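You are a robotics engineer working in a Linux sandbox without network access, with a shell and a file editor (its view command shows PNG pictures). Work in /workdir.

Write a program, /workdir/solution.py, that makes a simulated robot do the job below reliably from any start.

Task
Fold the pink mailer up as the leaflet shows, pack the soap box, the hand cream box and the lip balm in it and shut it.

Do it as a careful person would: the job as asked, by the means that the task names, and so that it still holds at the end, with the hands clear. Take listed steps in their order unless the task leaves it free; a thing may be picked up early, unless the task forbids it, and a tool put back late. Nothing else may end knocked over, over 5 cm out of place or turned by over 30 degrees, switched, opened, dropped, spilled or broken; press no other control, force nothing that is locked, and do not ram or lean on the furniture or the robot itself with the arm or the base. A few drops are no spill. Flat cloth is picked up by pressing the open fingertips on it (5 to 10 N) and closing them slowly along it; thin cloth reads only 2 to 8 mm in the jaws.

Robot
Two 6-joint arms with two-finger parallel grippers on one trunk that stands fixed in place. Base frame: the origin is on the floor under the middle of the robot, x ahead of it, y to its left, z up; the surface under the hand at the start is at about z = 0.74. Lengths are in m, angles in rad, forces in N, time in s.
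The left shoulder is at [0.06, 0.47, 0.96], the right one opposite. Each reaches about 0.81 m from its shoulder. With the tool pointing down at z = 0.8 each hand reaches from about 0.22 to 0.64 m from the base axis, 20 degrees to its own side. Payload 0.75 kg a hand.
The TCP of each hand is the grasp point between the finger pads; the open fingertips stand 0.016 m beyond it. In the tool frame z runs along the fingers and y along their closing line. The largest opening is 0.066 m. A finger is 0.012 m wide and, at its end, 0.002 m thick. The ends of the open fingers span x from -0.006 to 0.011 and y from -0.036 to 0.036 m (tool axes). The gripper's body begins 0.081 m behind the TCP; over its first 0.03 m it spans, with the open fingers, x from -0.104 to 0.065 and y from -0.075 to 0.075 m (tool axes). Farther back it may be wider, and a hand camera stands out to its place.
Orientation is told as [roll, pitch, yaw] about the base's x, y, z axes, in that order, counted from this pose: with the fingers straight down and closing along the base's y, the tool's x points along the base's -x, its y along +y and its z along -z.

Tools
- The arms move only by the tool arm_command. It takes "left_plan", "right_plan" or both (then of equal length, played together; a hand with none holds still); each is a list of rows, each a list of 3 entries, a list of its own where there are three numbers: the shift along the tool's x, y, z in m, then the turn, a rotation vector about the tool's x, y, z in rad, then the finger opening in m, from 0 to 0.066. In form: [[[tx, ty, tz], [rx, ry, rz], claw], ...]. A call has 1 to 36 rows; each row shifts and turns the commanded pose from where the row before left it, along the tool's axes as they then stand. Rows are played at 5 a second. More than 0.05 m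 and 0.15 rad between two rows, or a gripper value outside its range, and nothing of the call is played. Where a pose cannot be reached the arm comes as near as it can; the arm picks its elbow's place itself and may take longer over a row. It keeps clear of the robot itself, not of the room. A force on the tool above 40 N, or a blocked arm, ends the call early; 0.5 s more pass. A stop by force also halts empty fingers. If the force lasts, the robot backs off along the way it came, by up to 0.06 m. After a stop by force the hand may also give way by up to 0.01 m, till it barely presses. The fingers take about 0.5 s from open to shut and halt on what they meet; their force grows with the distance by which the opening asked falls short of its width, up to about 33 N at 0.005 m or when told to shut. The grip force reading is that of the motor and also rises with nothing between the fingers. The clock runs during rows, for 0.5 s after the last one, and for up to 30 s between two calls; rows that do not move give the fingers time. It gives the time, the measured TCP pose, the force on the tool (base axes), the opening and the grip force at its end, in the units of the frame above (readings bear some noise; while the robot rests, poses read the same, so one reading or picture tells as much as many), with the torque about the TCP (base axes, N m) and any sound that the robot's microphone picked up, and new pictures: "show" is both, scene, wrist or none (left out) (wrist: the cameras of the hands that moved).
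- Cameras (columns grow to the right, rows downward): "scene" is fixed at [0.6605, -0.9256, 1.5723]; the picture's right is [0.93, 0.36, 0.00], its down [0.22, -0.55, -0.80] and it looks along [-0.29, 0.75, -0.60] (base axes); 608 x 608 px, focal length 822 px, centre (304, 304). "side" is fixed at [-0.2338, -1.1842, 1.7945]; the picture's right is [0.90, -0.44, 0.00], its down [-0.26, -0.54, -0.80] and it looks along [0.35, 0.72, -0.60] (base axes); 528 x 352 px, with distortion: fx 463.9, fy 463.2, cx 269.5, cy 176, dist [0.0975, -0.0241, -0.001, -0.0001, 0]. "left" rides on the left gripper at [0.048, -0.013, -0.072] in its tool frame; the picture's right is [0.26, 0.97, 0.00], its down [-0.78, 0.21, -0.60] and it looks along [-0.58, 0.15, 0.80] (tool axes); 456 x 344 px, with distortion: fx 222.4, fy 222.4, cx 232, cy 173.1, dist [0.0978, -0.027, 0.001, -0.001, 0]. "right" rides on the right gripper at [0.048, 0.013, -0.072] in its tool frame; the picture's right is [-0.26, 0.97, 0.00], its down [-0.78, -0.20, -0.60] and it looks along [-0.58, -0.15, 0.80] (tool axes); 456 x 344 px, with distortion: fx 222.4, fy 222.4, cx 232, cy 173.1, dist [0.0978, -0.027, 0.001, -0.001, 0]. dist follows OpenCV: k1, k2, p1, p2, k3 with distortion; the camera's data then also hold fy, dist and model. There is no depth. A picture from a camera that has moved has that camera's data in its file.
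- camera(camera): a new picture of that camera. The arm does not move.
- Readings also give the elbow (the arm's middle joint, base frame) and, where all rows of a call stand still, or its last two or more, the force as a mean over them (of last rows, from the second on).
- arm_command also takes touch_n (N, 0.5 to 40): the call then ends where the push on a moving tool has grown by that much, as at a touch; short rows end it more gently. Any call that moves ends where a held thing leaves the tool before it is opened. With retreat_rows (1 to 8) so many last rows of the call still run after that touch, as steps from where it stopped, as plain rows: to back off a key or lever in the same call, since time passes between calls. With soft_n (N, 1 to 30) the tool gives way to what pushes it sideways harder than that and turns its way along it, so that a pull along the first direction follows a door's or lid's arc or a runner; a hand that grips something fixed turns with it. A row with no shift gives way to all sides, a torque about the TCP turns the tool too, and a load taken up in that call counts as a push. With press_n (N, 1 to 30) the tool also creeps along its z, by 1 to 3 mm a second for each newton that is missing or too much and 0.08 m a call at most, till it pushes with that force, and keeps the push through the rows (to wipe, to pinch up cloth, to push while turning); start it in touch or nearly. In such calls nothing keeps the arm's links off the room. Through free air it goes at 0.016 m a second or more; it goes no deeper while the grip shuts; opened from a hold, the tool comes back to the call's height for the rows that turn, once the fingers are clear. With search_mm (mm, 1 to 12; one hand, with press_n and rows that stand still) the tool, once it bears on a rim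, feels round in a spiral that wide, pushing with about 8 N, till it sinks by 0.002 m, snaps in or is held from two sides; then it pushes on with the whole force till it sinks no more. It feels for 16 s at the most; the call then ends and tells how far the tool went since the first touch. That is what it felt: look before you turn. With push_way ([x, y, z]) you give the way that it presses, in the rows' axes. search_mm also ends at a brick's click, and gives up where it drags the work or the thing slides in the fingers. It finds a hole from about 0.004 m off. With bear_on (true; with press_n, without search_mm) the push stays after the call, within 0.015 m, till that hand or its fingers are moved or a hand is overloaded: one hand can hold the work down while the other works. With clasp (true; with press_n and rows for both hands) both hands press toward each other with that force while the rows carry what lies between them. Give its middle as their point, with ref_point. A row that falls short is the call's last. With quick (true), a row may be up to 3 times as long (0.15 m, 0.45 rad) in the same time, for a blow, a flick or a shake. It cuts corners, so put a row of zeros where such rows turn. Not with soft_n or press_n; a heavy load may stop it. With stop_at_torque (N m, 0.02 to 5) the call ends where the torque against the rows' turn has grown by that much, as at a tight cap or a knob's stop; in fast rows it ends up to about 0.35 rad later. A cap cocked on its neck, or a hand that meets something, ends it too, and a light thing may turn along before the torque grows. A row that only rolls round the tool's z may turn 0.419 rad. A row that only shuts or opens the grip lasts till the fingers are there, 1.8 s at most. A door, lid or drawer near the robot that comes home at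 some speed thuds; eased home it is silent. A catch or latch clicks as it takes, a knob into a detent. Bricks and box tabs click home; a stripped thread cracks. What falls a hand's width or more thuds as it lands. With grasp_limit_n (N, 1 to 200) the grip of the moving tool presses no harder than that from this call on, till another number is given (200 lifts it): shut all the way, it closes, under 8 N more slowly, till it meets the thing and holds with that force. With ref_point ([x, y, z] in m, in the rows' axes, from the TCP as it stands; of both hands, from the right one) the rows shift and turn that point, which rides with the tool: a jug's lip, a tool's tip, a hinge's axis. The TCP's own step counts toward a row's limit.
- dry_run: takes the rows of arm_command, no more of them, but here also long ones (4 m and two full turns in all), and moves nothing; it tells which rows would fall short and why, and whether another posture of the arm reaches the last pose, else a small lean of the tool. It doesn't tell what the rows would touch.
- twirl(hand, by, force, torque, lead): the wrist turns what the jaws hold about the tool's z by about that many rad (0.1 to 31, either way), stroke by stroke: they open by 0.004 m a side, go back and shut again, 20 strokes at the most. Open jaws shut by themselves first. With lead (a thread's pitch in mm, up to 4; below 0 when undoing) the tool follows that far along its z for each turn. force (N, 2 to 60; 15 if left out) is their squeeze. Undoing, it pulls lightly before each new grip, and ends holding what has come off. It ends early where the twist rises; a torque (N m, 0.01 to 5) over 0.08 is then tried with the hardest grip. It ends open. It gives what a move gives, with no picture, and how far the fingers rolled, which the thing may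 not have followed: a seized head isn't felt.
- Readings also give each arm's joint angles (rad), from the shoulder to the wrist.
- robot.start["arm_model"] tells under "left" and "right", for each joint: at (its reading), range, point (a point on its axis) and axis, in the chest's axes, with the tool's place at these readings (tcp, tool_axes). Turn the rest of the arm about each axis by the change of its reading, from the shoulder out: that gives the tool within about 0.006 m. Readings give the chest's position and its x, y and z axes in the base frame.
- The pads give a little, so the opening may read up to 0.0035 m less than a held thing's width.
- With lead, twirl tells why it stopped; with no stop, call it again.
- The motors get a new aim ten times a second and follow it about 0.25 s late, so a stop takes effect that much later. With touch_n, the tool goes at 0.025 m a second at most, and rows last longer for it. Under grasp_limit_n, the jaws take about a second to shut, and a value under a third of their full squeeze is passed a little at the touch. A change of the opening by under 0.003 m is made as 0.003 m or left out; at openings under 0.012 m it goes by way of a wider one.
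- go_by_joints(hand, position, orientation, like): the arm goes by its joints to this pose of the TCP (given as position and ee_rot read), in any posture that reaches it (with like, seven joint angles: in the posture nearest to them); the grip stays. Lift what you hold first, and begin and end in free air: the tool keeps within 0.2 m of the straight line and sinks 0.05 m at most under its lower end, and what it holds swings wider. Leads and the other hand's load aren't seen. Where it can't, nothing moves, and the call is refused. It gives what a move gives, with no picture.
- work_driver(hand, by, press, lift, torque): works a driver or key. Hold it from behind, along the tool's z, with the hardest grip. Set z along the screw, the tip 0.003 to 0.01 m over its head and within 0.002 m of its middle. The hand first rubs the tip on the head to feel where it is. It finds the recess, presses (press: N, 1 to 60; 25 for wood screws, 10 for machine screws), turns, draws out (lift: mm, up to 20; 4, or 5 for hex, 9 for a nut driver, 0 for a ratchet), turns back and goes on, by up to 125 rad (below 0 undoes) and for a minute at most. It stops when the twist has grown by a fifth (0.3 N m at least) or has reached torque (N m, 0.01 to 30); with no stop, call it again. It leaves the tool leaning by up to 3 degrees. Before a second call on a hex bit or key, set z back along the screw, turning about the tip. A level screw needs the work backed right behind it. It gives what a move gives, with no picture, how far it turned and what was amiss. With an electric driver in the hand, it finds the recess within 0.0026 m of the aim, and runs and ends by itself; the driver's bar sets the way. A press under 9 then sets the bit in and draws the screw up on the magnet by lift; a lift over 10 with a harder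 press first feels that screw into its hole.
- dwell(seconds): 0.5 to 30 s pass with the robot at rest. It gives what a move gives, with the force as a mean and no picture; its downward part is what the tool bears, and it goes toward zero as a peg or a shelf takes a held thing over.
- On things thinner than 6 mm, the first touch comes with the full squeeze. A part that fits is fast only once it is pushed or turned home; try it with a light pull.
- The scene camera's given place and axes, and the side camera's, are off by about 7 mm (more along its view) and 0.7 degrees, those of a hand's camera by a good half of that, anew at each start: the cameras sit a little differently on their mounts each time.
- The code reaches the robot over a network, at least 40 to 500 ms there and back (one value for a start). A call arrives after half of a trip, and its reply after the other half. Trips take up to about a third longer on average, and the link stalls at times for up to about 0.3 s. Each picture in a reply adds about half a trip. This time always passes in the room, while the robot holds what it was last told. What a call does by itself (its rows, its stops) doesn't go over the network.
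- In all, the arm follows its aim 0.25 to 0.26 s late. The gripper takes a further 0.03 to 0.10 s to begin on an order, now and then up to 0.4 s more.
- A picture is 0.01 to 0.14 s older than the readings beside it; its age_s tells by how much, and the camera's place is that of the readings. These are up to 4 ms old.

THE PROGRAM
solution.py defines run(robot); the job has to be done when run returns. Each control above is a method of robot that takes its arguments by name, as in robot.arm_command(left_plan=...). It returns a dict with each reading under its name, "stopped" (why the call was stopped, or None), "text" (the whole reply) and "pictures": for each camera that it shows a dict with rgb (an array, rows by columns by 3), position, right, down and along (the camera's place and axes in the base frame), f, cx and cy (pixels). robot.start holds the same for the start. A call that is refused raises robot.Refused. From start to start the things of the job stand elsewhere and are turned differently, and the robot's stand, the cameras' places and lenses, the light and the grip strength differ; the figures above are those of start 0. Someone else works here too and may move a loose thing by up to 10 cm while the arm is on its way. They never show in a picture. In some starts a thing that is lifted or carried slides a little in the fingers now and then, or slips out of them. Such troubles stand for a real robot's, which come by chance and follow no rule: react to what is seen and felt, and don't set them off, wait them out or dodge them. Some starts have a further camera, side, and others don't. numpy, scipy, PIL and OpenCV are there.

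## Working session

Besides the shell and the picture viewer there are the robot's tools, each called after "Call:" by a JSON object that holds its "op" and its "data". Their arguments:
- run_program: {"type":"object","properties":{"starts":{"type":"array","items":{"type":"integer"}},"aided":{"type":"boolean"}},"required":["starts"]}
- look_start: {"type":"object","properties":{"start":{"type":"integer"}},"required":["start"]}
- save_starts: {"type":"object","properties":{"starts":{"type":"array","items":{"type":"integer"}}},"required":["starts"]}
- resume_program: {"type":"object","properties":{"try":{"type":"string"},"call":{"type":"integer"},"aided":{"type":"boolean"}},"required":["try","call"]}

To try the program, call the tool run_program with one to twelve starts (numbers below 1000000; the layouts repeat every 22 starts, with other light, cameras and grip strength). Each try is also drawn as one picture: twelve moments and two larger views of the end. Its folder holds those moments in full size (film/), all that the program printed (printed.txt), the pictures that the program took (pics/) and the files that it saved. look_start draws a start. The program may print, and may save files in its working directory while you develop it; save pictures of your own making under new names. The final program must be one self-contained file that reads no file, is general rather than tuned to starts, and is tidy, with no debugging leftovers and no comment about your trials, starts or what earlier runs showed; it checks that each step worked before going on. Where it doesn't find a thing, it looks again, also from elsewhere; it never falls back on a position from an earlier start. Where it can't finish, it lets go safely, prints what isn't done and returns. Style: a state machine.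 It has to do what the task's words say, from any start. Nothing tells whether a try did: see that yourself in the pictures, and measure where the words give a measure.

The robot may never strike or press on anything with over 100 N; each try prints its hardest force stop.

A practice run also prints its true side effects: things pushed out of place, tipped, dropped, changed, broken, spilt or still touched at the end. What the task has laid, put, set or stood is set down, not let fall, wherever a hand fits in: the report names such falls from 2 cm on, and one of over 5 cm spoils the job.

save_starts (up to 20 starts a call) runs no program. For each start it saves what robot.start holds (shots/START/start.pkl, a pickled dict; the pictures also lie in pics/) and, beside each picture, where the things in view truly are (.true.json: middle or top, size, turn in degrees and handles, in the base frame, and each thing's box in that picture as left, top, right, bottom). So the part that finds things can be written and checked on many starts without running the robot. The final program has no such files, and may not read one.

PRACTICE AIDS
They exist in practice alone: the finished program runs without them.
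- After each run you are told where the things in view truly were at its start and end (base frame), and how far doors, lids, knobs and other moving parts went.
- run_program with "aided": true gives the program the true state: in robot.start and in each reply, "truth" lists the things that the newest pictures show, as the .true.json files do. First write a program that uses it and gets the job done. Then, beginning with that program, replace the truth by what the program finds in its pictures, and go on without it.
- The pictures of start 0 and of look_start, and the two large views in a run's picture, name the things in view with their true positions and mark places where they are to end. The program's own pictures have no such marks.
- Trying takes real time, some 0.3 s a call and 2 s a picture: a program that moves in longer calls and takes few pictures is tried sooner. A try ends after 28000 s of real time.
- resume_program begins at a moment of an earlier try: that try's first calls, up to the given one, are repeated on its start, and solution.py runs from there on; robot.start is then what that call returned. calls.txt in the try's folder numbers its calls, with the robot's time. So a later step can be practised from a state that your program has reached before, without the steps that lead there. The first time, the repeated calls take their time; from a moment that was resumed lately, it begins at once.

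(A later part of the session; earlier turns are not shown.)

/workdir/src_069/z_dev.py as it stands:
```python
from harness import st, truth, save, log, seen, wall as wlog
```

```bash
cd /workdir && cat src/g_fold.py
```

```text
# ---------------------------------------------------------------- folding

WALL = 'outer', 'top', 'inner'


class Folding(Bench):
    """The steps of the leaflet. A crease springs back by about a third, so each is folded too far and held for a while."""

    def __init__(self, robot):
        super().__init__(robot)
        self.locked = set()     # the arms on whose side the tabs have clicked home

    def flat_place(self):
        return min(0.345, self.far - 0.272)

    def slide_to(self, x):
        """Drags the mailer until it lies straight at x, with a fingertip of each hand pressed on it."""
        for _ in range(4):
            start = self.mailer
            way = vec(x - start.x, WORK_Y - start.y, -start.yaw)
            if np.abs(way / (0.012, 0.018, 6)).max() < 1:
                return
            u, v = (np.clip(1000 * (0.42 - start.x), 60, 170), 75) if start.folds['back'] < 10 else (0, 140)
            paths = {}
            for arm in self.arms:
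                wrist = np.interp(start.point(u, v * arm.side, 0)[0], (0.35, 0.55), (0.1, -0.2)), 0.35 * arm.side, 1
                self.hold(arm, u, v * arm.side, wrist @ start.axes, (0, 1, 0) @ start.axes, 7)
                points = [start.moved(*way * share).point(*start.local(arm.aim.point)) for share in np.linspace(0, 1, 7)]
                paths[arm] = [arm.aim._replace(point=b, push=arm.aim.push + 3 * unit(b - a)) for a, b in zip(points, points[1:])]
            self.hands.play(paths, step=0.008)
            st(self, 'slid', *self.arms)
            self.mailer = start.moved(*way)
            for arm in self.arms:
                self.bear(arm, 3)
            for arm in self.arms:
                self.let_go(arm, 50)
            self.look_around(slack=0.02)
        raise Mishap('the mailer does not slide to its place')

    def lift_edge(self, arm, u, v, width, angle):
        """Lifts a flap that lies flat by the friction of a fingertip on its edge, so that its crease keeps it off the table."""
        inward, up, force = vec(0, -arm.side, 0), vec(0, 0, 1), 11

        def aim(place, push=(0, 0, 0)):
            return self.at(place, up - 0.33 * inward, (0, 1, 0), OPEN, arm.side, push)

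        start = aim(vec(u, v, 0.5) - 8 * inward)
        self.hands.travel(arm, self.beside(start, 0, 0, 50))
        self.land(arm, start, 6)
        edge = vec(u, v, self.mailer.local(arm.aim.point)[2])
        self.hands.go(arm, *[aim(edge + depth * inward, push * inward - 6 * up) for depth, push in ((0, 2), (2, force / 2 + 1), (2, force + 1))],
                      step=0.003, rest=1)
        st(self, 'at edge', arm)
        hinge = self.mailer.local(arm.where(arm.side).point) + width * inward
        self.hands.go(arm, *[aim(hinge + width * (up * np.sin(a) - inward * np.cos(a)) + 5 * up, force * inward * np.cos(a / 1.3))
                             for a in np.radians(np.linspace(0, angle, 8))], step=0.005)
        here = arm.where(arm.side)
        self.hands.go(arm, self.beside(here, 0, 12 * arm.side, 10), self.beside(here, 0, 42 * arm.side, 10), step=0.015)

    # The back wall has no edge to take it by: it is worked through the lid's left wing.

    def lift_wing(self):
        self.hold(self.right, 150, -50, (np.interp(self.mailer.x, (0.26, 0.34), (-0.12, -0.35)), -0.45, 1), (1, -0.8, 0), 24)
        self.look_from(self.left, 0.006)
        self.lift_edge(self.left, 184, 140.5, 53, 50)
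        self.let_go(self.right, 40)
        self.let_go(self.left, 40)

    def on_wing(self, grip, back, lid, wing, pull=0, down=0, gap=0, off=0):
        """The left hand with a finger under the wing; grip is the place along it, the fingers' slant and that finger."""
        place, slant, finger = grip
        return self.on('left wing', {'back': back, 'lid': lid, 'left wing': wing}, (place, 98, -CARD / 2 - off), (slant, 1, 0),
                       (0, 0, -finger), gap, finger, (-pull, 0, -down))

    def pinch_wing(self, grip, angle):
        arm, folds, (place, slant, _) = self.left, self.mailer.folds, grip
        aim = partial(self.on_wing, grip, folds['back'], folds['lid'], angle)
        under, rise = aim(gap=OPEN, off=2), -9 if folds['back'] > 20 else 3
        outside = under._replace(point=self.on('lid', {}, (place + 25 * slant, 152, rise), (0, 1, 0), (0, 0, 1), 0).point)
        self.hands.travel(arm, self.beside(outside, 0, 20, 50), outside)
        self.hands.settle(arm)
        self.hands.go(arm, under, step=0.01)
        self.hands.go(arm, *[aim(gap=gap, off=4) for gap in (0.05, 0.035, 0.02, 0.014)])
        self.hands.settle(arm)
        self.pinch({arm: aim()})

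    def bend_wing(self, grip, *steps):
        self.hands.go(self.left, *[self.on_wing(grip, *step) for step in steps], step=0.01)
        self.note_folds(dict(zip(('back', 'lid', 'left wing'), steps[-1])))
        st(self, f'{steps[-1]}', self.left)
        if self.left.gap < 0.0008:
            raise Mishap('the wing slipped out of the fingers')

    def drop_wing(self):
        self.hands.go(self.left, self.left.aim.told_by(0)._replace(gap=0.03), rest=2)
        self.hands.go(self.left, self.left.aim.drawn_back(0.075))

    def raise_back(self):
        """Gives the back wall its first bend, and draws the mailer, which is shorter now, away from the robot."""
        grip, carried = (172, 0.2, 1), (45, 0, 10)
        near = np.interp(self.mailer.x, (0.26, 0.3), (1, 0))
        self.hold(self.right, 15 * near - 10, -20 * near - 125, (0.1 * near - 0.08, -0.42, 1), (0, 1, 0), 24)
        self.look_from(self.left, 0.006)
        self.pinch_wing(grip, 58)
        self.bend_wing(grip, (15, 0, 50), (30, 3, 42), (45, 6, 30, 0, 1), (60, 8, 22, 0, 3), (75, 8, 10, 0, 4), (88, 8, 0, 0, 5))
        self.hands.wait(3)
        self.bend_wing(grip, (75, 5, 5, 0, 3), (60, 2, 10), carried)
        self.let_go(self.right, 80)
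        self.mailer = Mailer(min(WORK_X, self.far - 0.18), WORK_Y, 0, self.mailer.folds)
        self.hands.go(self.left, self.beside(self.on_wing(grip, *carried), 0, 0, 4), step=0.012)
        self.drop_wing()

    def fold_back(self):
        grip, holder = (145, 0.7, -1), self.right
        self.slide_to(min(WORK_X, self.far - 0.18))
        self.hold(holder, -35, 10, (-0.8, -0.15, 1), (-0.87, 0.5, 0), 24)
        self.look_from(self.left, 0.006)
        self.pinch_wing(grip, 25)
        self.bend_wing(grip, (60, -5, 20, 1, 0), (75, -12, 15, 2, 2), (90, -18, 10, 3, 4), (105, -22, 5, 3, 6), (118, -24, 0, 2, 9))
        held = holder.aim.relaxed()
        way_out = self.beside(held, 0, -10, 18), self.beside(held, 5, -220, 30)
        self.hands.go(holder, held, *way_out)
        self.bend_wing(grip, (130, -24, 0, 1, 9), (145, -24, 0, 1, 9))
        self.hands.wait(15)
        self.bend_wing(grip, (130, -24, 0, 1, 9), (116, -24, 0, 2, 9))
        self.hands.go(holder, way_out[0])
        self.land(holder, held, 24)
        self.bend_wing(grip, (105, -22, 0, 2, 5), (92, -14, 5, 1, 1), (81, -4, 10))
        self.drop_wing()
        self.hands.go(holder, held, *way_out)

    def prop_front(self):
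        """Rocks the mailer back by its wing, and lets the front wall come down on a finger."""
        lifter, arm = self.arms
        self.pinch_wing((145, 0.7, -1), self.mailer.folds['left wing'])
        self.look_from(arm, 0.006)
        level, pivot = self.beside(lifter.aim, 0, 0, 1), self.mailer.point(HALF_DEPTH, 0, 0)

        def rocked(angle):
            rock = turn(self.mailer.axes[:, 1] * np.radians(angle))
            return level._replace(point=pivot + rock @ (level.point - pivot), axes=rock @ level.axes)

        prop = self.at((-110, 80, 1), (-0.42, -0.15, 1), (-1, 0, 0), OPEN, 1)
        self.hands.travel(arm, self.beside(prop, -5, -80, 125), self.beside(prop, -14, 0, 80))
        self.hands.go(lifter, rocked(20), step=0.005)
        truth(self)
        self.hands.travel(arm, self.beside(prop, -18, 0, 6))
        self.hands.settle(arm)
        self.hands.go(arm, self.beside(prop, 0, 0, 3), prop._replace(push=vec(0, 0, -5)), step=0.004)
        self.bear(arm, 6)
        self.hands.go(lifter, rocked(9), step=0.004)
        self.drop_wing()
        truth(self)

    def fold_front(self):
        holder, arm = self.arms

        def aim(angle, force):
            lean, at_edge = np.interp(angle, (30, 60, 100, 142), (0.42, 0.33, 0.33, 0.55)), angle < 72
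            return self.against('front', {'front': angle}, (-119 if at_edge else -106, 80), (-lean, -0.15, 1), (-1, 0, 0),
                                np.interp(angle, (20, 70), (OPEN, 0.032)), 1, force).drawn_back(-0.014 * at_edge)

        def sweep(*steps):
            aims = [aim(*step) for step in steps]
            self.hands.play({arm: aims, holder: [holder.aim._replace(push=vec(*-0.6 * pushing.push[:2], -22)) for pushing in aims]}, step=0.008)
            st(self, f'front {steps[-1]}', arm)

        self.slide_to(WORK_X)
        self.prop_front()
        self.hold(holder, -5, 150, (-0.06, 0.54, 1), (0, 1, 0), 22)
        sweep((14, 5), (30, 6), (45, 6))
        sweep((60, 6), (75, 6), (90, 7), (108, 8))
        sweep((120, 8), (132, 9), (142, 10))
        truth(self)
        self.hands.wait(15)
        sweep((130, 7), (115, 4), (100, 2), (85, 0), (74, 0))
        self.let_go(arm, 60)
        self.hands.travel(arm, self.beside(arm.aim, 0, -160, 30))
        self.let_go(holder, 60)

    def hold_front(self, arm):
        """Takes the front wall between the whole length of the fingers, with their tips pressed on the base."""
        def aim(gap, height):
            return self.on('front', {'front': 88.5}, (-HALF_DEPTH - height, 35 * arm.side, 0), (-1, 0.15 * arm.side, 0), (0, 0, arm.side), gap)

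        self.hands.travel(arm, self.beside(arm.aim, 0, 0, 40), aim(0.04, 100))
        self.hands.travel(arm, aim(0.04, 50), aim(0.022, 25))
        self.land(arm, aim(0.014, 1.5), 2)
        self.pinch({arm: arm.aim})
        self.bear(arm, 20)

    def fold_ear(self, arm, wall):
        s, name, back = arm.side, f'{arm.hand} {wall} ear', wall == 'back'
        start, standing = self.mailer.folds[name], self.mailer.folds[wall]

        def aim(angle, force=0, off=4):
            guide = np.interp(angle, (start, 100), (standing, 82)) if back else 88
            wrist = (-0.38 if back else np.interp(angle, (20, 110), (-0.35, 0.05)), 0.95 * s, 1)
            return self.against(name, {name: angle, wall: guide}, (76 if back else -72, (129 if back else 133) * s), wrist,
                                (-0.77 * s, -0.64, 0), 0, 0, force, off)

        behind = aim(start, off=18 if back else 12)
        way_in = [(-60, 15, 80), (-40, 28, 15), (0, 28, 10)] if back else [(20, 0, 80), (-10, 0, 60)]
        self.hands.travel(arm, *[self.beside(behind, u, v * s, w) for u, v, w in way_in], behind)
        self.hands.settle(arm)
        for angles in np.linspace(start, 70, 7), np.linspace(82, 140, 6):
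            self.hands.go(arm, *[aim(angle, np.interp(angle, (start, start + 20, 140), (0, 2.5, 4))) for angle in angles], step=0.007)
        st(self, name, arm)
        truth(self, (arm.hand,))
        self.hands.wait(12)
        self.hands.go(arm, aim(120, 2), aim(100, 1), aim(80), aim(62), step=0.007)
        self.hands.go(arm, self.beside(arm.aim, -10, 20 * s, 50))

    def fold_ears(self, arm):
        holder = self.hands.other(arm)
        self.slide_to(WORK_X)
        self.hold_front(holder)
        self.look_from(arm, 0.006, {'back': (60, 85)})
        for wall in 'back', 'front':
            if self.mailer.folds[f'{arm.hand} {wall} ear'] < 62:
                self.fold_ear(arm, wall)
        self.hands.travel(arm, self.beside(arm.aim, 0, 0, 80))
        self.withdraw(holder, 0.025, 0.1)

    def hold_base(self, arm):
        self.hold(arm, 3, 50 * arm.side, (-0.25, 0.07 * arm.side, 1), (0, -1, 0), 22)

    def leave_base(self, arm):
        free = arm.aim.relaxed()
        self.hands.go(arm, free, *[self.beside(free, u, v * arm.side, w) for u, v, w in ((-6, 10, 30), (-12, 26, 62), (-18, 60, 90))], step=0.015)

    def lift_flap(self, arm):
        holder = self.hands.other(arm)
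        self.hold_base(holder)
        self.look_from(arm, 0.006)
        self.lift_edge(arm, 0, 228.5 * arm.side, 130, 45)
        self.let_go(arm, 40)
        self.leave_base(holder)

    def on_flap(self, arm, outer, roll, force):
        """The inner fingertip against the side flap, as that is raised and then bent over by the angle roll."""
        s, hand, stage = arm.side, arm.hand, outer + roll
        folds = {f'{hand} outer': outer, f'{hand} top': 0.82 * roll, f'{hand} inner': 0.18 * roll}
        wrist = (np.interp(stage, (20, 100, 145), (0.12, -0.1, -0.55)), s * np.interp(stage, (20, 70, 110, 165), (0.5, 0.42, 0.3, 0.03)), 1)
        twist = np.radians(np.interp(stage, (30, 90), (35, 0)))
        aim = self.against(f'{hand} inner', folds, (8, s * (229 if roll < 15 else 196)), wrist, (s * np.sin(twist), -np.cos(twist), 0),
                           0.048 if roll > 50 else 0, s, force, np.interp(roll, (0, 90), (2, 0)))
        if roll >= 15:
            return aim
        depth = np.interp(outer, (30, 80), (0.014, 0.038))
        bulk = (0.38 * depth - 0.001) * np.cos(twist) + (0.47 * depth + 0.005) * np.sin(twist)
        return aim.shifted(aim.axes @ vec(bulk * np.sin(twist), -s * bulk * np.cos(twist), depth))

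    def astride(self, arm, outside, height, gap, inward=0, down=0, outer=90, tilt=0):
        """The fingers to both sides of a side wall, told by the outer fingertip."""
        s = arm.side
        u, lean = np.interp(height, (28, 56), (41, 12)), np.interp(height, (28, 56), (0.81, 0.55))
        place = vec(u, HALF_WIDTH, 0) + rx(outer - 90) @ vec(0, outside - HALF_WIDTH, height)
        return self.at(place * (1, s, 1), (-lean - 0.8 * tilt, s * tilt, 1), (0, -1, s * tilt), gap, -s, (0, -s * inward, -down))

    def raise_flap(self, arm):
        """Stands a side wall up and bends its inner half over, so that a downward push keeps it there."""
        outer, top, inner = (self.mailer.folds[f'{arm.hand} {part}'] for part in WALL)
        roll = top + inner if top + inner > 30 else 0
        if roll > 80:
            way_in = [self.astride(arm, 112, height, 0.058, 0, 0, outer, 0.7) for height in (125, 65)]
            sweep = [self.astride(arm, 111, 48, 0.058, 0, 0, outer, 0.7)]
            sweep += [self.astride(arm, 101, 47, 0.052, 2, 0, angle, 0.7) for angle in np.linspace(outer, 87, 4)]
            sweep += [self.astride(arm, 104, 50, 0.046, 0, 6)]
        else:
            outside = self.beside(self.on_flap(arm, outer, roll, 0), 0, 12 * arm.side, -3)
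            way_in = [self.beside(outside, 0, 0, 90), outside]
            sweep = [self.on_flap(arm, angle, roll, 2) for angle in np.linspace(outer, 90, 7)]
            sweep += [self.on_flap(arm, 89, angle, 5) for angle in np.linspace(roll, 75, 6)[1:]]
        self.hands.travel(arm, *way_in)
        self.hands.settle(arm)
        self.hands.go(arm, *sweep, step=0.008)
        self.note_folds({f'{arm.hand} {part}': angle for part, angle in zip(WALL, (85, 60, 35))})
        wlog(self, 'raised', arm)

    def right_back_wall(self, arm):
        """Holds the back wall by an ear, just short of upright: leaning either way, it would be in the way of the side wall's top."""
        s, name, start = arm.side, f'{arm.hand} back ear', self.mailer.folds['back']

        def aim(angle, gap, push=(0, 0, 0)):
            return self.on(name, {'back': angle, name: 86}, (93, 130 * s, 0), (1, 0.72 * s, 0), (0, 0, -s), gap, 0, push)

        def seen_angle():
            views = self.eyes.from_room() + [self.eyes.from_hand(arm) for arm in self.arms]
            mailer, fit = self.eyes.track(views, self.mailer, 0.004, {'back': (84, 96)})
            seen(self, mailer, fit, views)
            log('   back', mailer.folds['back'], self.robot.all.get('pink mailer back wall', {}).get('now'), self.mailer.local(arm.where().point), arm.force)
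            return mailer.folds['back']

        self.hands.travel(arm, aim(start, 0.036).drawn_back(0.06))
        self.hands.settle(arm)
        self.hands.go(arm, aim(start, 0.036), step=0.012)
        self.pinch({arm: arm.aim})
        self.hands.go(arm, aim(min(start + 4, 90), 0, (-2, 0, -6)), aim(90, 0, (-2, 0, -10)), step=0.003)
        self.note_folds({'back': 90})
        on_base, upright = arm.where()._replace(gap=0, push=vec(0, 0, -3)), seen_angle()
        for rise in np.arange(2, 9, 1.3):
            self.hands.go(arm, self.beside(on_base, rise, 0, rise))
            if upright - seen_angle() > 2.8:
                break

    def hold_wall(self, arm, u, wrist, force):
        """Presses on the top of a side wall that is locked."""
        aim = self.at((u, (92.5 + 4 * wrist[1]) * arm.side, 66), vec(1, arm.side, 1) * wrist, (0, 1, 0), 0)
        self.hands.travel(arm, self.beside(aim, 0, 35 * wrist[1] * arm.side, 25 + 30 * wrist[1]))
        self.land(arm, aim, force)

    def lock_wall(self, arm):
        """Rolls the inner wall down, and shuts it while the gripper's rail presses on its top, so that its tabs drop into their slots."""
        clicks, inward = self.hands.clicks, -3 * arm.side
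        self.hands.go(arm, self.astride(arm, 113, 56, 0.046, -1, 6), self.astride(arm, 103, 54, 0.036, 2, 7),
                      self.astride(arm, 100, 48, 0.03, 4.5, 7), step=0.003)
        wlog(self, 'rolled', arm)
        self.hands.go(arm, self.astride(arm, 100, 28, 0.03, 4, 4), self.astride(arm, 100, 21, 0.03, 3, 2), step=0.005)
        self.insist(arm, (1, 0, 1))
        wlog(self, 'low', arm)
        save(self, 'low' + arm.hand)
        high = arm.aim
        for _ in range(3):
            self.hands.go(arm, self.beside(high, 0, 0, -7), step=0.003)
            for force in 12, 18:
                self.bear(arm, force, inward)
                wlog(self, 'rail', arm)
            shut = arm.aim._replace(gap=0.01).told_by(0)._replace(gap=0)
            for force in 18, 12, 6, -4:
                self.hands.go(arm, shut._replace(push=vec(0, 0, -force)), rest=5, grasp_limit_n=200)
                wlog(self, f'shut{force}', arm)
                if arm.gap < 0.0105:
                    break
            self.hands.go(arm, arm.aim, grasp_limit_n=7)
            self.bear(arm, 22)
            wlog(self, 'pressed', arm)
            if self.hands.clicks > clicks:
                return True
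            self.hands.go(arm, high, step=0.005, rest=3)
        return False

    def fold_wall(self, arm):
        holder, hand = self.hands.other(arm), arm.hand
        outer = self.mailer.folds[f'{hand} outer']
        self.hold_base(holder)
        self.look_from(arm, 0.006, {f'{hand} outer': (outer - 12, outer + 12)})
        self.raise_flap(arm)
        self.leave_base(holder)
        if holder in self.locked:
            self.hold_wall(holder, 0, (-0.55, 0.15, 1), 15)
        else:
            self.right_back_wall(holder)
        if self.lock_wall(arm):
            self.locked.add(arm)
            self.note_folds({f'{hand} {name}': 90 for name in WALL + ('front ear', 'back ear')} | {'front': 88, 'back': 91})
        self.withdraw(arm, 0.02, 0.1)
        self.withdraw(holder, 0 if holder in self.locked else 0.03, 0.07)

    def fold_wings(self):
        """Takes both wings from above, folds them in and lowers the lid till they stand between the side walls."""
        folds = self.mailer.folds

        def aim(arm, lid, wing, gap=0, inward=0, down=0):
            s, name = arm.side, f'{arm.hand} wing'
            return self.on(name, {'lid': lid, name: wing}, (189, 113.5 * s, 0), (1, 0.27 * s, np.interp(wing, (40, 95), (0, -0.2))),
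                           (0, 0, -s), gap, 0, (0, -s * inward, -down))

        around = {arm: aim(arm, folds['lid'], folds[f'{arm.hand} wing'], 0.038) for arm in self.arms}
        for arm in self.arms:
            self.move_clear(arm, around[arm].drawn_back(0.06), (0.2, 0.28))
        self.hands.play({arm: [around[arm]] for arm in self.arms}, step=0.015)
        for arm in self.arms:
            self.hands.settle(arm)
        self.pinch(around)
        steps = ((-5, 25, 0, 0, 2), (-5, 50, 0, 2, 3), (0, 75, 0, 4, 4), (3, 102, 0, 6, 5), (15, 102, 0, 6, 5), (25, 100, 0, 6, 4),
                 (35, 96, 0, 4, 4), (45, 92, 0, 1, 4), (58, 92, 0, 0, 4))
        self.hands.play({arm: [aim(arm, *step) for step in steps] for arm in self.arms}, step=0.006)
        st(self, 'wings', *self.arms)
        truth(self, ('scene', 'left', 'right'))
        self.hands.wait(20)
        loose = {arm: aim(arm, 56, 90, 0.016) for arm in self.arms}
        self.hands.play({arm: [loose[arm]] for arm in self.arms}, rest=2)
        self.hands.play({arm: [loose[arm].drawn_back(0.045), self.beside(loose[arm].drawn_back(0.045), 0, 70 * arm.side, 30)]
                         for arm in self.arms}, step=0.015)
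        self.note_folds({'lid': 35, 'left wing': 88, 'right wing': 88})

    def crease_tuck(self):
        arm, lid, tuck = self.left, self.mailer.folds['lid'], self.mailer.folds['tuck']

        def aim(lid, tuck, force=0, gap=0):
            push = ry(-90 - lid - tuck) @ vec(-force, 0, 0.3 * force)
            return self.on('tuck', {'lid': lid, 'tuck': tuck}, (272, 42, 0), (0.1, 1, 0), (0, 0, 1), gap, 0, push)

        self.hands.travel(arm, aim(lid, tuck, gap=0.045).drawn_back(0.07))
        self.hands.go(arm, aim(lid, tuck, gap=0.04), step=0.015)
        self.pinch({arm: arm.aim})
        self.hands.go(arm, aim(min(lid, 45), max(tuck, 20), 2), aim(45, 40, 4), aim(45, 60, 4), aim(45, 82, 4), step=0.006)
        st(self, 'tuck', arm)
        self.hands.wait(10)
        self.hands.go(arm, aim(45, 65), aim(45, 48), step=0.008)
        self.withdraw(arm, 0.03, 0.07)
        self.note_folds({'lid': 43, 'tuck': 45})

    def shut_lid(self):
        """One finger bends the tuck in behind the front wall, while the other keeps the lid down and then shuts it."""
        arm, holder = self.arms
        wrist, closing = (-0.27, 0.1, 1), (-1, 0, 0)

        def on_tuck(lid, tuck, force=0, off=0):
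            return self.against('tuck', {'lid': lid, 'tuck': tuck}, (262, 25), wrist, closing, 0.045, 1, force, off)

        def on_lid(lid, force):
            return self.against('lid', {'lid': lid}, (182, 25), wrist, closing, OPEN, -1, force)

        self.hold_wall(holder, -10, (-0.2, 0.75, 1), 22)
        self.look_from(arm, 0.005, {'lid': (25, 80)})
        self.crease_tuck()
        self.look_from(arm, 0.005, {'lid': (25, 60), 'tuck': (20, 70)})
        start = self.mailer.folds['lid'], self.mailer.folds['tuck']
        self.hands.travel(arm, on_tuck(*start, off=50), on_tuck(*start, off=8))
        self.hands.settle(arm)
        self.hands.go(arm, on_tuck(48, 60, 1), on_tuck(50, 80, 2), on_tuck(54, 100, 2), on_tuck(56, 116, 2), step=0.004)
        self.hands.go(arm, on_tuck(60, 117, 2), on_tuck(67, 112, 2), step=0.004)
        st(self, 'tuck in', arm)
        truth(self, ('scene', 'left'))
        self.hands.go(arm, on_lid(70, 3), on_lid(76, 4), on_lid(83, 6), on_lid(90, 8), step=0.004)
        self.bear(arm, 15)
        st(self, 'lid', arm)
        self.hands.wait(20)
        self.let_go(arm, 80)
        self.let_go(holder, 80)
        self.note_folds({'lid': 90, 'tuck': 89})
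```

```bash
cd /workdir && cat src/h_pack.py src/i_job.py src/z_dev.py harness.py build.py solution.py; cat lv.sh sm.py
```

```text
# ---------------------------------------------------------------- packing

# Where each item comes down in the box and where it is slid to (u, v); the cream pushes the soap aside to make room.
PLACES = {'soap box': [(4, -36)], 'hand cream box': [(1, 12), (3, -5)], 'lip balm': [(2, 44)]}


def leaning(pitch):
    """The tool's axes with its camera toward +x, its fingers closing along y and its wrist pitched back by so many degrees."""
    return tool_axes(ry(-pitch) @ (0, 0, 1), (0, -1, 0))


class Packing(Folding):
    """Finds the three items, clears them out of the way of the folding, and lays them in the box."""

    def __init__(self, robot):
        super().__init__(robot)
        self.packed = set()
        self.loaded = None      # the arm that holds an item

    def scan(self):
        """Looks over the table to both sides of the mailer, each time from a little elsewhere."""
        views, (dx, dy) = [], ((0, 0), (0.04, -0.07), (-0.03, 0.05), (0.07, 0))[self.attempt % 4]
        for ahead, x, y in (0.42, -0.55, 0), (0.52, -0.25, -0.5), (0.34, 0.05, -0.5), (0.42, 0.05, 0.5):
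            aims = {}
            for arm, lean in product(self.arms, (0.2, 0.6, 1)):
                aim = self.viewpoint(arm, vec(ahead + dx, (0.33 + dy) * arm.side, TABLE), (x * lean, y * lean * arm.side, 1), 0.37)
                if arm not in aims or aim.clearance(rim_points(self.mailer)) > 0.05:
                    aims[arm] = aim
            self.hands.travel_both(aims)
            views += [self.eyes.from_hand(arm) for arm in self.arms]
        self.hands.travel_both({arm: self.parked(arm) for arm in self.arms})
        views += self.eyes.from_room()
        found = {name: search_item(views, name, self.mailer) for name in SHAPES if name not in self.packed}
        self.items = {name: item for name, item in found.items() if item}
        self.clutter = find_clutter(views, self.items.values())
        seen_items(self, views)

    def hand_for(self, item):
        return self.left if item.centre[1] > self.mailer.y else self.right

    def can_reach(self, arm, aim):
        return arm.reaches(aim) and arm.reaches(aim.shifted(vec(0, 0, 0.085)))

    def grasp_of(self, item, packing):
        """The best way to take the item from above, or None; for packing, only a way that also fits into the box."""
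        arm, obstacles, ways = self.hand_for(item), self.obstacles(item.name), []
        headings = range(0, 360, 20) if item.round else (0, 180, 10, -10, 170, 190)
        for heading, pitch, roll, offset in product(headings, (15, 23, 7, 31, -3, -15, -27), (0, 6, -6, 13, -13), (0, 0.015, -0.015)):
            if not (packing and (pitch < -5 or abs(roll) > 6) or offset and (packing or item.round)):
                skew = 0 if item.round else abs((heading + 90) % 180 - 90)
                ways.append((abs(pitch - 15) / 10 + abs(roll) / 5 + skew / 9 + abs(offset) / 0.012, heading, pitch, roll, offset))
        gap = min(item.width + 0.022, OPEN)
        for margin, (_, heading, pitch, roll, offset) in product((0.02, 0.01), sorted(ways)):
            point = item.centre * (1, 1, 0) + item.axes[:, 0] * offset + (0, 0, TABLE + 0.0045 + gap / 2 * np.radians(abs(roll)))
            aim = Aim(point, rz(item.yaw + heading) @ rx(roll) @ leaning(pitch), gap)
            if aim.clearance(obstacles) > margin and self.can_reach(arm, aim):
                return aim
        return None

    def pick(self, name, grasp):
        """Takes an item; gives how it lies in the hand: its centre and axes in the frame of the hand's aim."""
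        item = self.items[name]
        arm = self.hand_for(item)
        self.move_clear(arm, grasp.shifted(vec(0, 0, 0.06)), (0.1, 0.17, 0.25), name)
        del self.items[name]
        found = fit_item(self.eyes.from_hand(arm), item, [0.01, 0.01, 0.002, 0.01, 0.01, 0.15])
        if found is None:
            raise Mishap(f'the {name} is not where it was')
        twist = rz(found.yaw - item.yaw)
        grasp = grasp._replace(point=vec(*(found.centre + twist @ (grasp.point - item.centre))[:2], grasp.point[2]), axes=twist @ grasp.axes)
        item = Item.lying(name, *found.centre[:2], found.yaw)
        self.hands.travel(arm, grasp.shifted(vec(0, 0, 0.022)), step=0.02)
        self.hands.settle(arm)
        self.hands.go(arm, grasp, step=0.01)
        self.hands.go(arm, grasp._replace(gap=0), grasp_limit_n=8)
        st(self, f'gripped {name}', arm)
        if not 0.012 < arm.gap < item.width + 0.008:
            raise Mishap(f'the fingers missed the {name}')
        self.loaded, hand = arm, arm.where()
        self.carry(arm.aim.shifted(vec(0, 0, 0.03)), step=0.01)
        return item._replace(centre=(item.centre - hand.point) @ hand.axes * (1, 0, 1), axes=hand.axes.T @ item.axes)

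    def carry(self, *aims, step):
        self.hands.go(self.loaded, *aims, step=step, holding=True)
        if self.loaded.gap < 0.01:
            raise Mishap('an item slipped out of the fingers')

    def look_at_load(self, held):
        """Measures anew how an item lies in the hand."""
        view, hand = self.eyes.from_hand(self.loaded), self.loaded.where()
        found = fit_item(view, held._replace(centre=hand.point + hand.axes @ held.centre, axes=hand.axes @ held.axes),
                         [0.005, 0.005 if held.round else 0.002, 0.002, 0.03, 0.1, 0.08])
        return held._replace(centre=(found.centre - hand.point) @ hand.axes, axes=hand.axes.T @ found.axes) if found else held

    def set_down(self, height):
        """Lowers the load till the fingertips are at that height, and lets go."""
        arm = self.loaded
        self.carry(arm.aim._replace(point=vec(*arm.aim.point[:2], height), push=vec(0, 0, -2)), step=0.006)
        st(self, 'set down', arm)
        self.loaded = None
        self.withdraw(arm, arm.gap + 0.009, 0.1)

    def room_from_folding(self, item):
        """How far (m) an item lies from where the blank and the hand at its wing will pass."""
        start = self.mailer
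        way = vec(self.flat_place() - start.x, WORK_Y - start.y, -start.yaw)
        places = [start.moved(*way * share) for share in (0.3, 0.6, 1)] + [Mailer(x, WORK_Y, 0) for x in (0.33, WORK_X, WORK_X + 0.015)]
        wing = [(x, WORK_Y + v, 0) for x in np.arange(0.4, 0.6, 0.01) for v in (0.16, 0.18)]
        points = np.vstack([wing] + [points_of(place) for place in places for points_of in (rim_points, face_points)])
        return KDTree(points[:, :2]).query(rim_points(item)[:, :2])[0].min()

    def in_the_way(self):
        return [name for name, item in self.items.items() if self.room_from_folding(item) < 0.035 or not self.grasp_of(item, True)]

    def free_spot(self, item, grasp):
        """The item, lying at a place that is clear and from which it can be packed, and the hand's aim there."""
        arm, obstacles = self.hand_for(item), self.obstacles(item.name)
        others, spots = KDTree(obstacles[:, :2]), []
        for x, y in product(np.arange(0.27, 0.6, 0.02), np.arange(0.22, 0.44, 0.02) * arm.side):
            for turned in (0,) if item.round else (0, 30, -30, 60, -60, 90, -90):
                spot = Item.lying(item.name, x, y, item.yaw + turned)
                room = others.query(rim_points(spot)[::4, :2])[0].min()
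                if room > 0.025:
                    spots.append((np.linalg.norm(spot.centre - item.centre) + abs(turned) / 1500 - 4 * min(room, 0.07), x, y, turned))
        for _, x, y, turned in sorted(spots):
            spot = Item.lying(item.name, x, y, item.yaw + turned)
            aim = Aim(spot.centre + rz(turned) @ (grasp.point - item.centre), rz(turned) @ grasp.axes, grasp.gap)
            if (aim.clearance(obstacles) > 0.025 and self.room_from_folding(spot) > 0.05 and self.can_reach(arm, aim)
                    and self.grasp_of(spot, True)):
                return spot, aim._replace(gap=0)
        return None

    def move_aside(self, name):
        """Lays an item at a free spot; tells whether there was one, and a way to take it."""
        grasp = self.grasp_of(self.items[name], True) or self.grasp_of(self.items[name], False)
        plan = grasp and self.free_spot(self.items[name], grasp)
        if plan:
            (spot, aim), arm = plan, self.hand_for(self.items[name])
            log('   aside', name, spot.centre * 1000, spot.yaw)
            self.pick(name, grasp)
            self.move_clear(arm, aim.shifted(vec(0, 0, 0.03)), (0.04, 0.1, 0.17), step=0.02, holding=True)
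            self.set_down(aim.point[2] - 0.001)
            self.items[name] = spot
            self.move_clear(arm, self.parked(arm), (0.1, 0.25))
        return bool(plan)

    def pack(self, name):
        if name not in self.items:
            self.scan()
        if name not in self.items:
            raise Mishap(f'the {name} is not in sight')
        arm, grasp = self.hand_for(self.items[name]), self.grasp_of(self.items[name], True)
        if grasp is None:
            self.move_aside(name)
            raise Mishap(f'the {name} cannot be packed as it lay')
        held, (first, *_), (*_, last) = self.pick(name, grasp), PLACES[name], PLACES[name]
        self.move_clear(arm, Aim(self.mailer.point(0, first[1], 95), self.mailer.axes @ leaning(15), 0), (0.095, 0.17, 0.25),
                        step=0.025, holding=True)
        held = self.look_at_load(held)
        self.look([arm], 0.004)
        skew = 0 if held.round else (held._replace(axes=leaning(15) @ held.axes).yaw + 90) % 180 - 90
        axes = self.mailer.axes @ rz(-skew) @ leaning(15)

        def aim(u, v, rise):
            return Aim(self.mailer.point(u, v, CARD + rise + SHAPES[name].half[2] * 1000) - axes @ held.centre, axes, 0)

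        for rise in 70, 25:
            self.carry(aim(*first, rise), step=0.012)
            self.hands.settle(arm)
        if first != last:
            self.carry(aim(*first, 4), aim(*last, 4), step=0.006)
            self.insist(arm, (1, 1, 0))
        self.set_down(aim(*last, -1).point[2])
# ---------------------------------------------------------------- the job, as a state machine

TRIES = 5


class State(NamedTuple):
    act: Callable       # does the step
    check: Callable     # looks, and tells whether the step is done
    then: str           # the next state if it is
    otherwise: str = '' # and if it is not: this one again, unless another is named


class Job(Packing):
    def __init__(self, robot):
        super().__init__(robot)
        self.state, self.tries = 'find the mailer', Counter()

    def states(self):
        left, right = self.arms
        lid = {'lid': (-20, 10), 'left wing': (0, 30)}

        def stand(folds, least):
            return partial(self.folds_stand, folds, least)

        def ears(arm):
            names = [f'{arm.hand} {wall} ear' for wall in ('front', 'back')]
            return stand({'front': (65, 95), 'back': (60, 90)} | dict.fromkeys(names, (-18, 102)), dict.fromkeys(names, 62))

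        def flap(arm):
            return stand({f'{arm.hand} outer': (0, 45)}, {f'{arm.hand} outer': 9})

        return {
            'find the mailer': State(self.survey, lambda: self.mailer is not None, 'find the things to pack'),
            'find the things to pack': State(self.scan, lambda: len(self.items) == len(SHAPES), 'make room'),
            'make room': State(self.make_room, self.room_made, 'lay the blank straight', 'find the things to pack'),
            'lay the blank straight': State(self.lay_straight, lambda: abs(self.mailer.yaw) < 6, "lift the lid's wing"),
            "lift the lid's wing": State(self.lift_wing_if_flat, stand({'left wing': (0, 50)}, {'left wing': 12}), 'raise the back wall'),
            'raise the back wall': State(self.raise_back, stand({'back': (0, 70), 'lid': (-10, 10), 'left wing': (0, 40)}, {'back': 25}),
                                         'fold the back wall', "lift the lid's wing"),
            'fold the back wall': State(self.fold_back, stand({'back': (20, 92)} | lid, {'back': 68}), 'fold the front wall'),
            'fold the front wall': State(self.fold_front, stand({'front': (0, 96), 'back': (65, 90), 'left front ear': (-25, 5),
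                                                                 'right front ear': (-25, 5)} | lid, {'front': 72}), 'fold the left ears'),
            'fold the left ears': State(partial(self.fold_ears, left), ears(left), 'fold the right ears'),
            'fold the right ears': State(partial(self.fold_ears, right), ears(right), 'lift the right side'),
            'lift the right side': State(partial(self.lift_flap, right), flap(right), 'lift the left side'),
            'lift the left side': State(partial(self.lift_flap, left), flap(left), 'lock the left wall'),
            'lock the left wall': State(partial(self.fold_wall, left), partial(self.wall_stands, left), 'lock the right wall'),
            'lock the right wall': State(partial(self.fold_wall, right), partial(self.wall_stands, right), 'pack the soap box'),
            'pack the soap box': State(partial(self.pack, 'soap box'), partial(self.is_packed, 'soap box'), 'pack the hand cream box'),
            'pack the hand cream box': State(partial(self.pack, 'hand cream box'), partial(self.is_packed, 'hand cream box'), 'pack the lip balm'),
            'pack the lip balm': State(partial(self.pack, 'lip balm'), partial(self.is_packed, 'lip balm'), "fold the lid's wings in"),
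            "fold the lid's wings in": State(self.fold_wings_if_out, self.wings_are_in, 'shut the lid'),
            'shut the lid': State(self.shut_lid, stand({'lid': (20, 92), 'tuck': (-6, 96)}, {'lid': 86, 'tuck': 80}), 'done',
                                  "fold the lid's wings in"),
        }

    def folds_stand(self, folds, least):
        self.look_around(folds)
        return all(self.mailer.folds[name] >= angle for name, angle in least.items())

    def make_room(self):
        for name in sorted(self.in_the_way(), key=lambda name: self.room_from_folding(self.items[name])):
            self.move_aside(name)

    def room_made(self):
        return len(self.items) == len(SHAPES) and (self.attempt >= 2 or not self.in_the_way())

    def lay_straight(self):
        self.look_around()
        self.slide_to(self.flat_place())

    def lift_wing_if_flat(self):
        if self.mailer.folds['left wing'] < 12:
            self.slide_to(self.flat_place())
            self.lift_wing()

    def wall_stands(self, arm):
        names = [f'{arm.hand} {part}' for part in WALL]
        sprung = [(outer, top, inner) for outer in range(10, 81, 10) for top, inner in ((0, 0), (32, 12), (44, 62))]
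        self.look_around({'back': (65, 92), 'lid': (-15, 5), names[0]: (80, 100)}, shapes=[dict(zip(names, folds)) for folds in sprung + [(90, 90, 90)]])
        if self.mailer.folds[names[0]] < 80:
            self.locked.discard(arm)
        return arm in self.locked

    def is_packed(self, name):
        views = self.look_around({'lid': (-15, 5), 'left wing': (0, 20), 'right wing': (-5, 10)})
        if seen_in_box(views, name, self.mailer):
            self.packed.add(name)
        return name in self.packed

    def wings_are_in(self):
        return self.folds_stand({'lid': (-12, 84), 'left wing': (0, 90), 'right wing': (0, 90)}, {'lid': 26, 'left wing': 78, 'right wing': 78})

    def fold_wings_if_out(self):
        if self.mailer.folds['lid'] < 26 or min(self.mailer.folds['left wing'], self.mailer.folds['right wing']) < 78:
            self.fold_wings()

    def back_off(self):
        """Sets down what is held, lets go of the card and draws both hands clear."""
        if self.loaded and self.loaded.gap > 0.01:
            with suppress(Mishap):
                self.hands.go(self.loaded, self.loaded.aim._replace(point=vec(*self.loaded.aim.point[:2], TABLE + 0.003)), step=0.01, touch_n=8)
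        self.loaded = None
        for arm in sorted(self.arms, key=lambda arm: -arm.aim.push[2]):
            near = np.vstack([face_points(self.mailer), self.obstacles()]) if self.mailer else PLATFORM
            with suppress(Mishap):
                if arm.where().clearance(near) < 0.03 or arm.where().point[2] < TABLE + 0.08:
                    self.withdraw(arm, arm.gap + 0.012 * (arm.gap > 0.0008), 0.09)
            with suppress(Mishap):
                if self.mailer:
                    self.move_clear(arm, self.parked(arm), (0.12, 0.25))

    def try_step(self, state):
        try:
            state.act()
        except (Mishap, self.robot.Refused) as trouble:
            print(f'{self.state}: {trouble}')
            log('MISHAP', trouble)
            self.back_off()
        try:
            return state.check()
        except (Mishap, self.robot.Refused) as trouble:
            print(f'{self.state}: {trouble}')
            log('MISHAP', trouble)
            self.back_off()
            return False

    def run(self):
        states = self.states()
        while self.state != 'done' and self.tries[self.state] < TRIES:
            save(self)
            state, self.attempt = states[self.state], self.tries[self.state]
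            self.tries[self.state] += 1
            self.state = state.then if self.try_step(state) else state.otherwise or self.state
        self.back_off()
        if self.state != 'done':
            print('Not done:', ', '.join(list(states)[list(states).index(self.state):]))


def run(robot):
    Job(robot).run()
from harness import st, truth, save, log, seen, seen_items, wall as wlog
"""dev only: counts calls, logs, checkpoints, truth"""
import sys,os,pickle,copy,time,numpy as np,cv2,glob
np.set_printoptions(precision=1,suppress=True,linewidth=220)
QUICK=[]
def log(*a):
    with open('log.txt','a') as f: print(*a,file=f)
class Spy:
    def __init__(s,robot,n=0): s.r=robot; s.n=n; s.start=robot.start; s.Refused=robot.Refused; s.last=robot.start; s.truth={}; s.all={}; s.known={}
    def __getstate__(s): return {'n':s.n}
    def __getattr__(s,k):
        if k.startswith('__') or k=='r': raise AttributeError(k)
        f=getattr(s.r,k)
        def g(**kw):
            r=f(**kw); s.n+=1; s.last=r
            if r.get('stopped'): log(f'  #{s.n} STOP',r['stopped'][:90],r.get('left_wrist_force'),r.get('right_wrist_force'))
            for l in r['text'].split('\n'):
                if any(w in l for w in ('short','sound','click','heard')): log(f'  #{s.n} !',l[:200])
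            if r.get('pictures'): s.truth={t['name']:t for t in r.get('truth') or []}
            if k!='camera': s.all={}
            if r.get('pictures'): s.all.update(s.truth); s.known.update(s.truth)
            return r
        return g
STOP=[]
def save(job,tag=None):
    log(f'== {job.robot.n} {job.state} ({job.tries[job.state]}) t={job.hands.reply["time_s"]:.0f}')
    pickle.dump(job,open(f'ck_{tag or job.robot.n}.pkl','wb'))
    if not tag and STOP and STOP[0](job): raise Halt
class Halt(Exception): pass
def main(robot,run=None,call=None,stop=None,first=None):
    import lib,traceback
    if stop: STOP[:]=[stop]
    j=load(robot,run,call) if run else lib.Job(Spy(robot))
    try:
        if first: first(j)
        j.run(); log('END',j.state)
    except Halt: log('HALT')
    except Exception: log(traceback.format_exc()[-700:])
    truth(j,('scene',),True)
def seen_items(job,views):
    T=job.robot.known
    log('  items',{n[:4]:(it.centre[:2]*1e3).round().tolist()+([((it.centre[:2]-T[n]['centre'][:2])*1e3).round().tolist()] if n in T else []) for n,it in job.items.items()},len(job.clutter))
    pickle.dump(views,open(f'scan_{job.robot.n:03d}.pkl','wb'))
def load(robot,run,tag):
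    job=pickle.load(open(glob.glob(f'/workdir/runs/{run}*/ck_{tag}.pkl')[0],'rb')); job.robot.__init__(robot,job.robot.n); job.__dict__.setdefault('locked',set()); return job
def short(n): return n.replace('pink mailer ','').replace('left ','L.').replace('right ','R.').replace(' wall','').replace('wall ','')
def truth(job,cams=('scene',),force=False):
    T={}
    if QUICK and not force: return
    for c in cams: job.robot.camera(camera=c); T.update(job.robot.truth)
    m=T.get('pink mailer')
    log(f'  #{job.robot.n} T:',m and (m['centre'],round(m['yaw']+90),m['tilt']),', '.join(f"{short(n)} {t['now']:.0f}" for n,t in T.items() if abs(t.get('now',0))>0.9))
    return T
def st(job,tag,*arms):
    for a in arms:
        w=a.where(a.aim.finger); log(f'#{job.robot.n} {tag}',a.hand[0],'tip',job.mailer.local(w.point),'lag',a.lag()@job.mailer.axes*1000,'F',a.force,'gap %.1f'%(a.gap*1000))

NAMES={'front':'front wall','back':'back wall','lid':'lid','tuck':'tuck flap'}
for h in('left','right'):
    for a,b in(('front ear','front ear'),('back ear','back ear'),('outer','outer wall'),('top','wall top'),('inner','inner wall'),('wing','lid wing')): NAMES[f'{h} {a}']=f'{h} {b}'
def seen(job,m,fit,views):
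    import lib
    T=job.robot.all; t=T.get('pink mailer'); s=''
    if t: s='err %.0f %.0f %.0f|'%((m.x-t['centre'][0])*1000,(m.y-t['centre'][1])*1000,m.yaw-t['yaw']-90)
    for n,v in m.folds.items():
        t=T.get('pink mailer '+NAMES.get(n,'?'))
        if abs(v-job.mailer.folds[n])>.5 or t and abs(t['now']-v)>5: s+=f" {short(n)} {v:.0f}/"+(f"{t['now']:.0f}" if t else '?')
    log(f'  #{job.robot.n} SEEN %.3f %.3f %.0f share %.2f n %d'%(m.x,m.y,m.yaw,fit.share,fit.agree),s)
    ims=[]
    for v in views:
        im=np.ascontiguousarray(v.rgb[:,:,::-1]); k=2 if v.arm else 1.5; im=cv2.resize(im,None,fx=k,fy=k)
        for plate,R,t in m.plates():
            o=plate.outline; d=(o[:,None]+(np.roll(o,-1,0)-o)[:,None]*np.linspace(0,1,6)[:,None]).reshape(-1,3)
            cv2.polylines(im,[np.round(((v.project(d@R.T+t)+.5)*k-.5)*8).astype(np.int32)],True,(0,255,0),1,cv2.LINE_AA,3)
        cv2.imwrite(f'seen_{job.robot.n:03d}_{v.name}.jpg',im)
    pickle.dump((views,m,dict(T)),open(f'views_{job.robot.n:03d}.pkl','wb'))
def wall(j,tag,arm):
    if QUICK: return st(j,tag,arm)
    j.robot.camera(camera=arm.hand); t=dict(j.robot.truth); j.robot.camera(camera='scene'); t.update(j.robot.truth); h=arm.hand
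    if 'pink mailer back wall' not in t: j.robot.camera(camera=j.hands.other(arm).hand); t.update(j.robot.truth)
    a=[t.get('pink mailer '+n,{}).get('now',np.nan) for n in(h+' outer wall',h+' wall top',h+' inner wall','front wall','back wall')]
    log(j.robot.n,tag,np.array(a),'roll %.1f'%(a[1]+a[2]),'gap %.1f'%(arm.gap*1e3),'grip',j.hands.reply[h+'_grasp_force'],'F',arm.force,'tip',j.mailer.local(arm.where(arm.aim.finger).point))
import glob,sys
parts=[open(f).read().rstrip('\n') for f in sorted(glob.glob('/workdir/src/[a-z]_*.py'))]
open('/workdir/lib.py','w').write('\n\n\n'.join(parts)+'\n')
import sys; sys.path.insert(0,'/workdir')
from harness import *
def run(robot):
    main(robot,'070_start7',438,stop=lambda j: j.tries[j.state]>=2)
#!/bin/bash
# lv.sh run start from to [width]: log between two checkpoints' calls
awk -v a=$3 -v b=$4 '/^== /{on=($2>=a && $2<b)} on' /workdir/runs/$1_start$2/log.txt | grep -v "^   \(land\|fit\|peak\|mount\)" | sed 's/   */ /g; s/\[ /[/g' | cut -c1-${5:-170}
"""summary of runs: python sm.py 070"""
import sys,glob,re
AB={'find the mailer':'surv','find the things to pack':'scan','make room':'room','lay the blank straight':'lay',"lift the lid's wing":'wing','raise the back wall':'raise','fold the back wall':'back','fold the front wall':'front','fold the left ears':'earL','fold the right ears':'earR','lift the right side':'flapR','lift the left side':'flapL','lock the left wall':'wallL','lock the right wall':'wallR','pack the soap box':'soap','pack the hand cream box':'cream','pack the lip balm':'balm',"fold the lid's wings in":'wings','shut the lid':'shut'}
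full=len(sys.argv)>2
for d in sorted(glob.glob(f'/workdir/runs/{sys.argv[1]}*')):
    try: L=open(d+'/log.txt').read().split('\n')
    except FileNotFoundError: print(d,'no log'); continue
    S=[(i,m) for i,l in enumerate(L) if (m:=re.match(r'== (\d+) (.*) \((\d)\)',l))]; out=[]
    for k,(i,m) in enumerate(S):
        body=L[i+1:S[k+1][0] if k+1<len(S) else None]
        ev=[re.sub(r'.*(STOP|MISHAP) ',r'\1 ',l)[:48] for l in body if 'MISHAP' in l or 'STOP' in l and 'left the tool' not in l]+['thud' for l in body if 'thud' in l]
        again=m[3]!='0' or k+1<len(S) and S[k+1][1][3]!='0'
        if full or ev or again or k+1==len(S): out.append(f'{AB.get(m[2],m[2])}@{m[1]}'+(f'#{m[3]}' if m[3]!='0' else '')+(str(ev) if ev else ''))
    print(d.split('/')[-1],' '.join(out),'|',' '.join(l[:300] for l in L[-4:] if l.startswith(('END','HALT')) or 'Error' in l))
```

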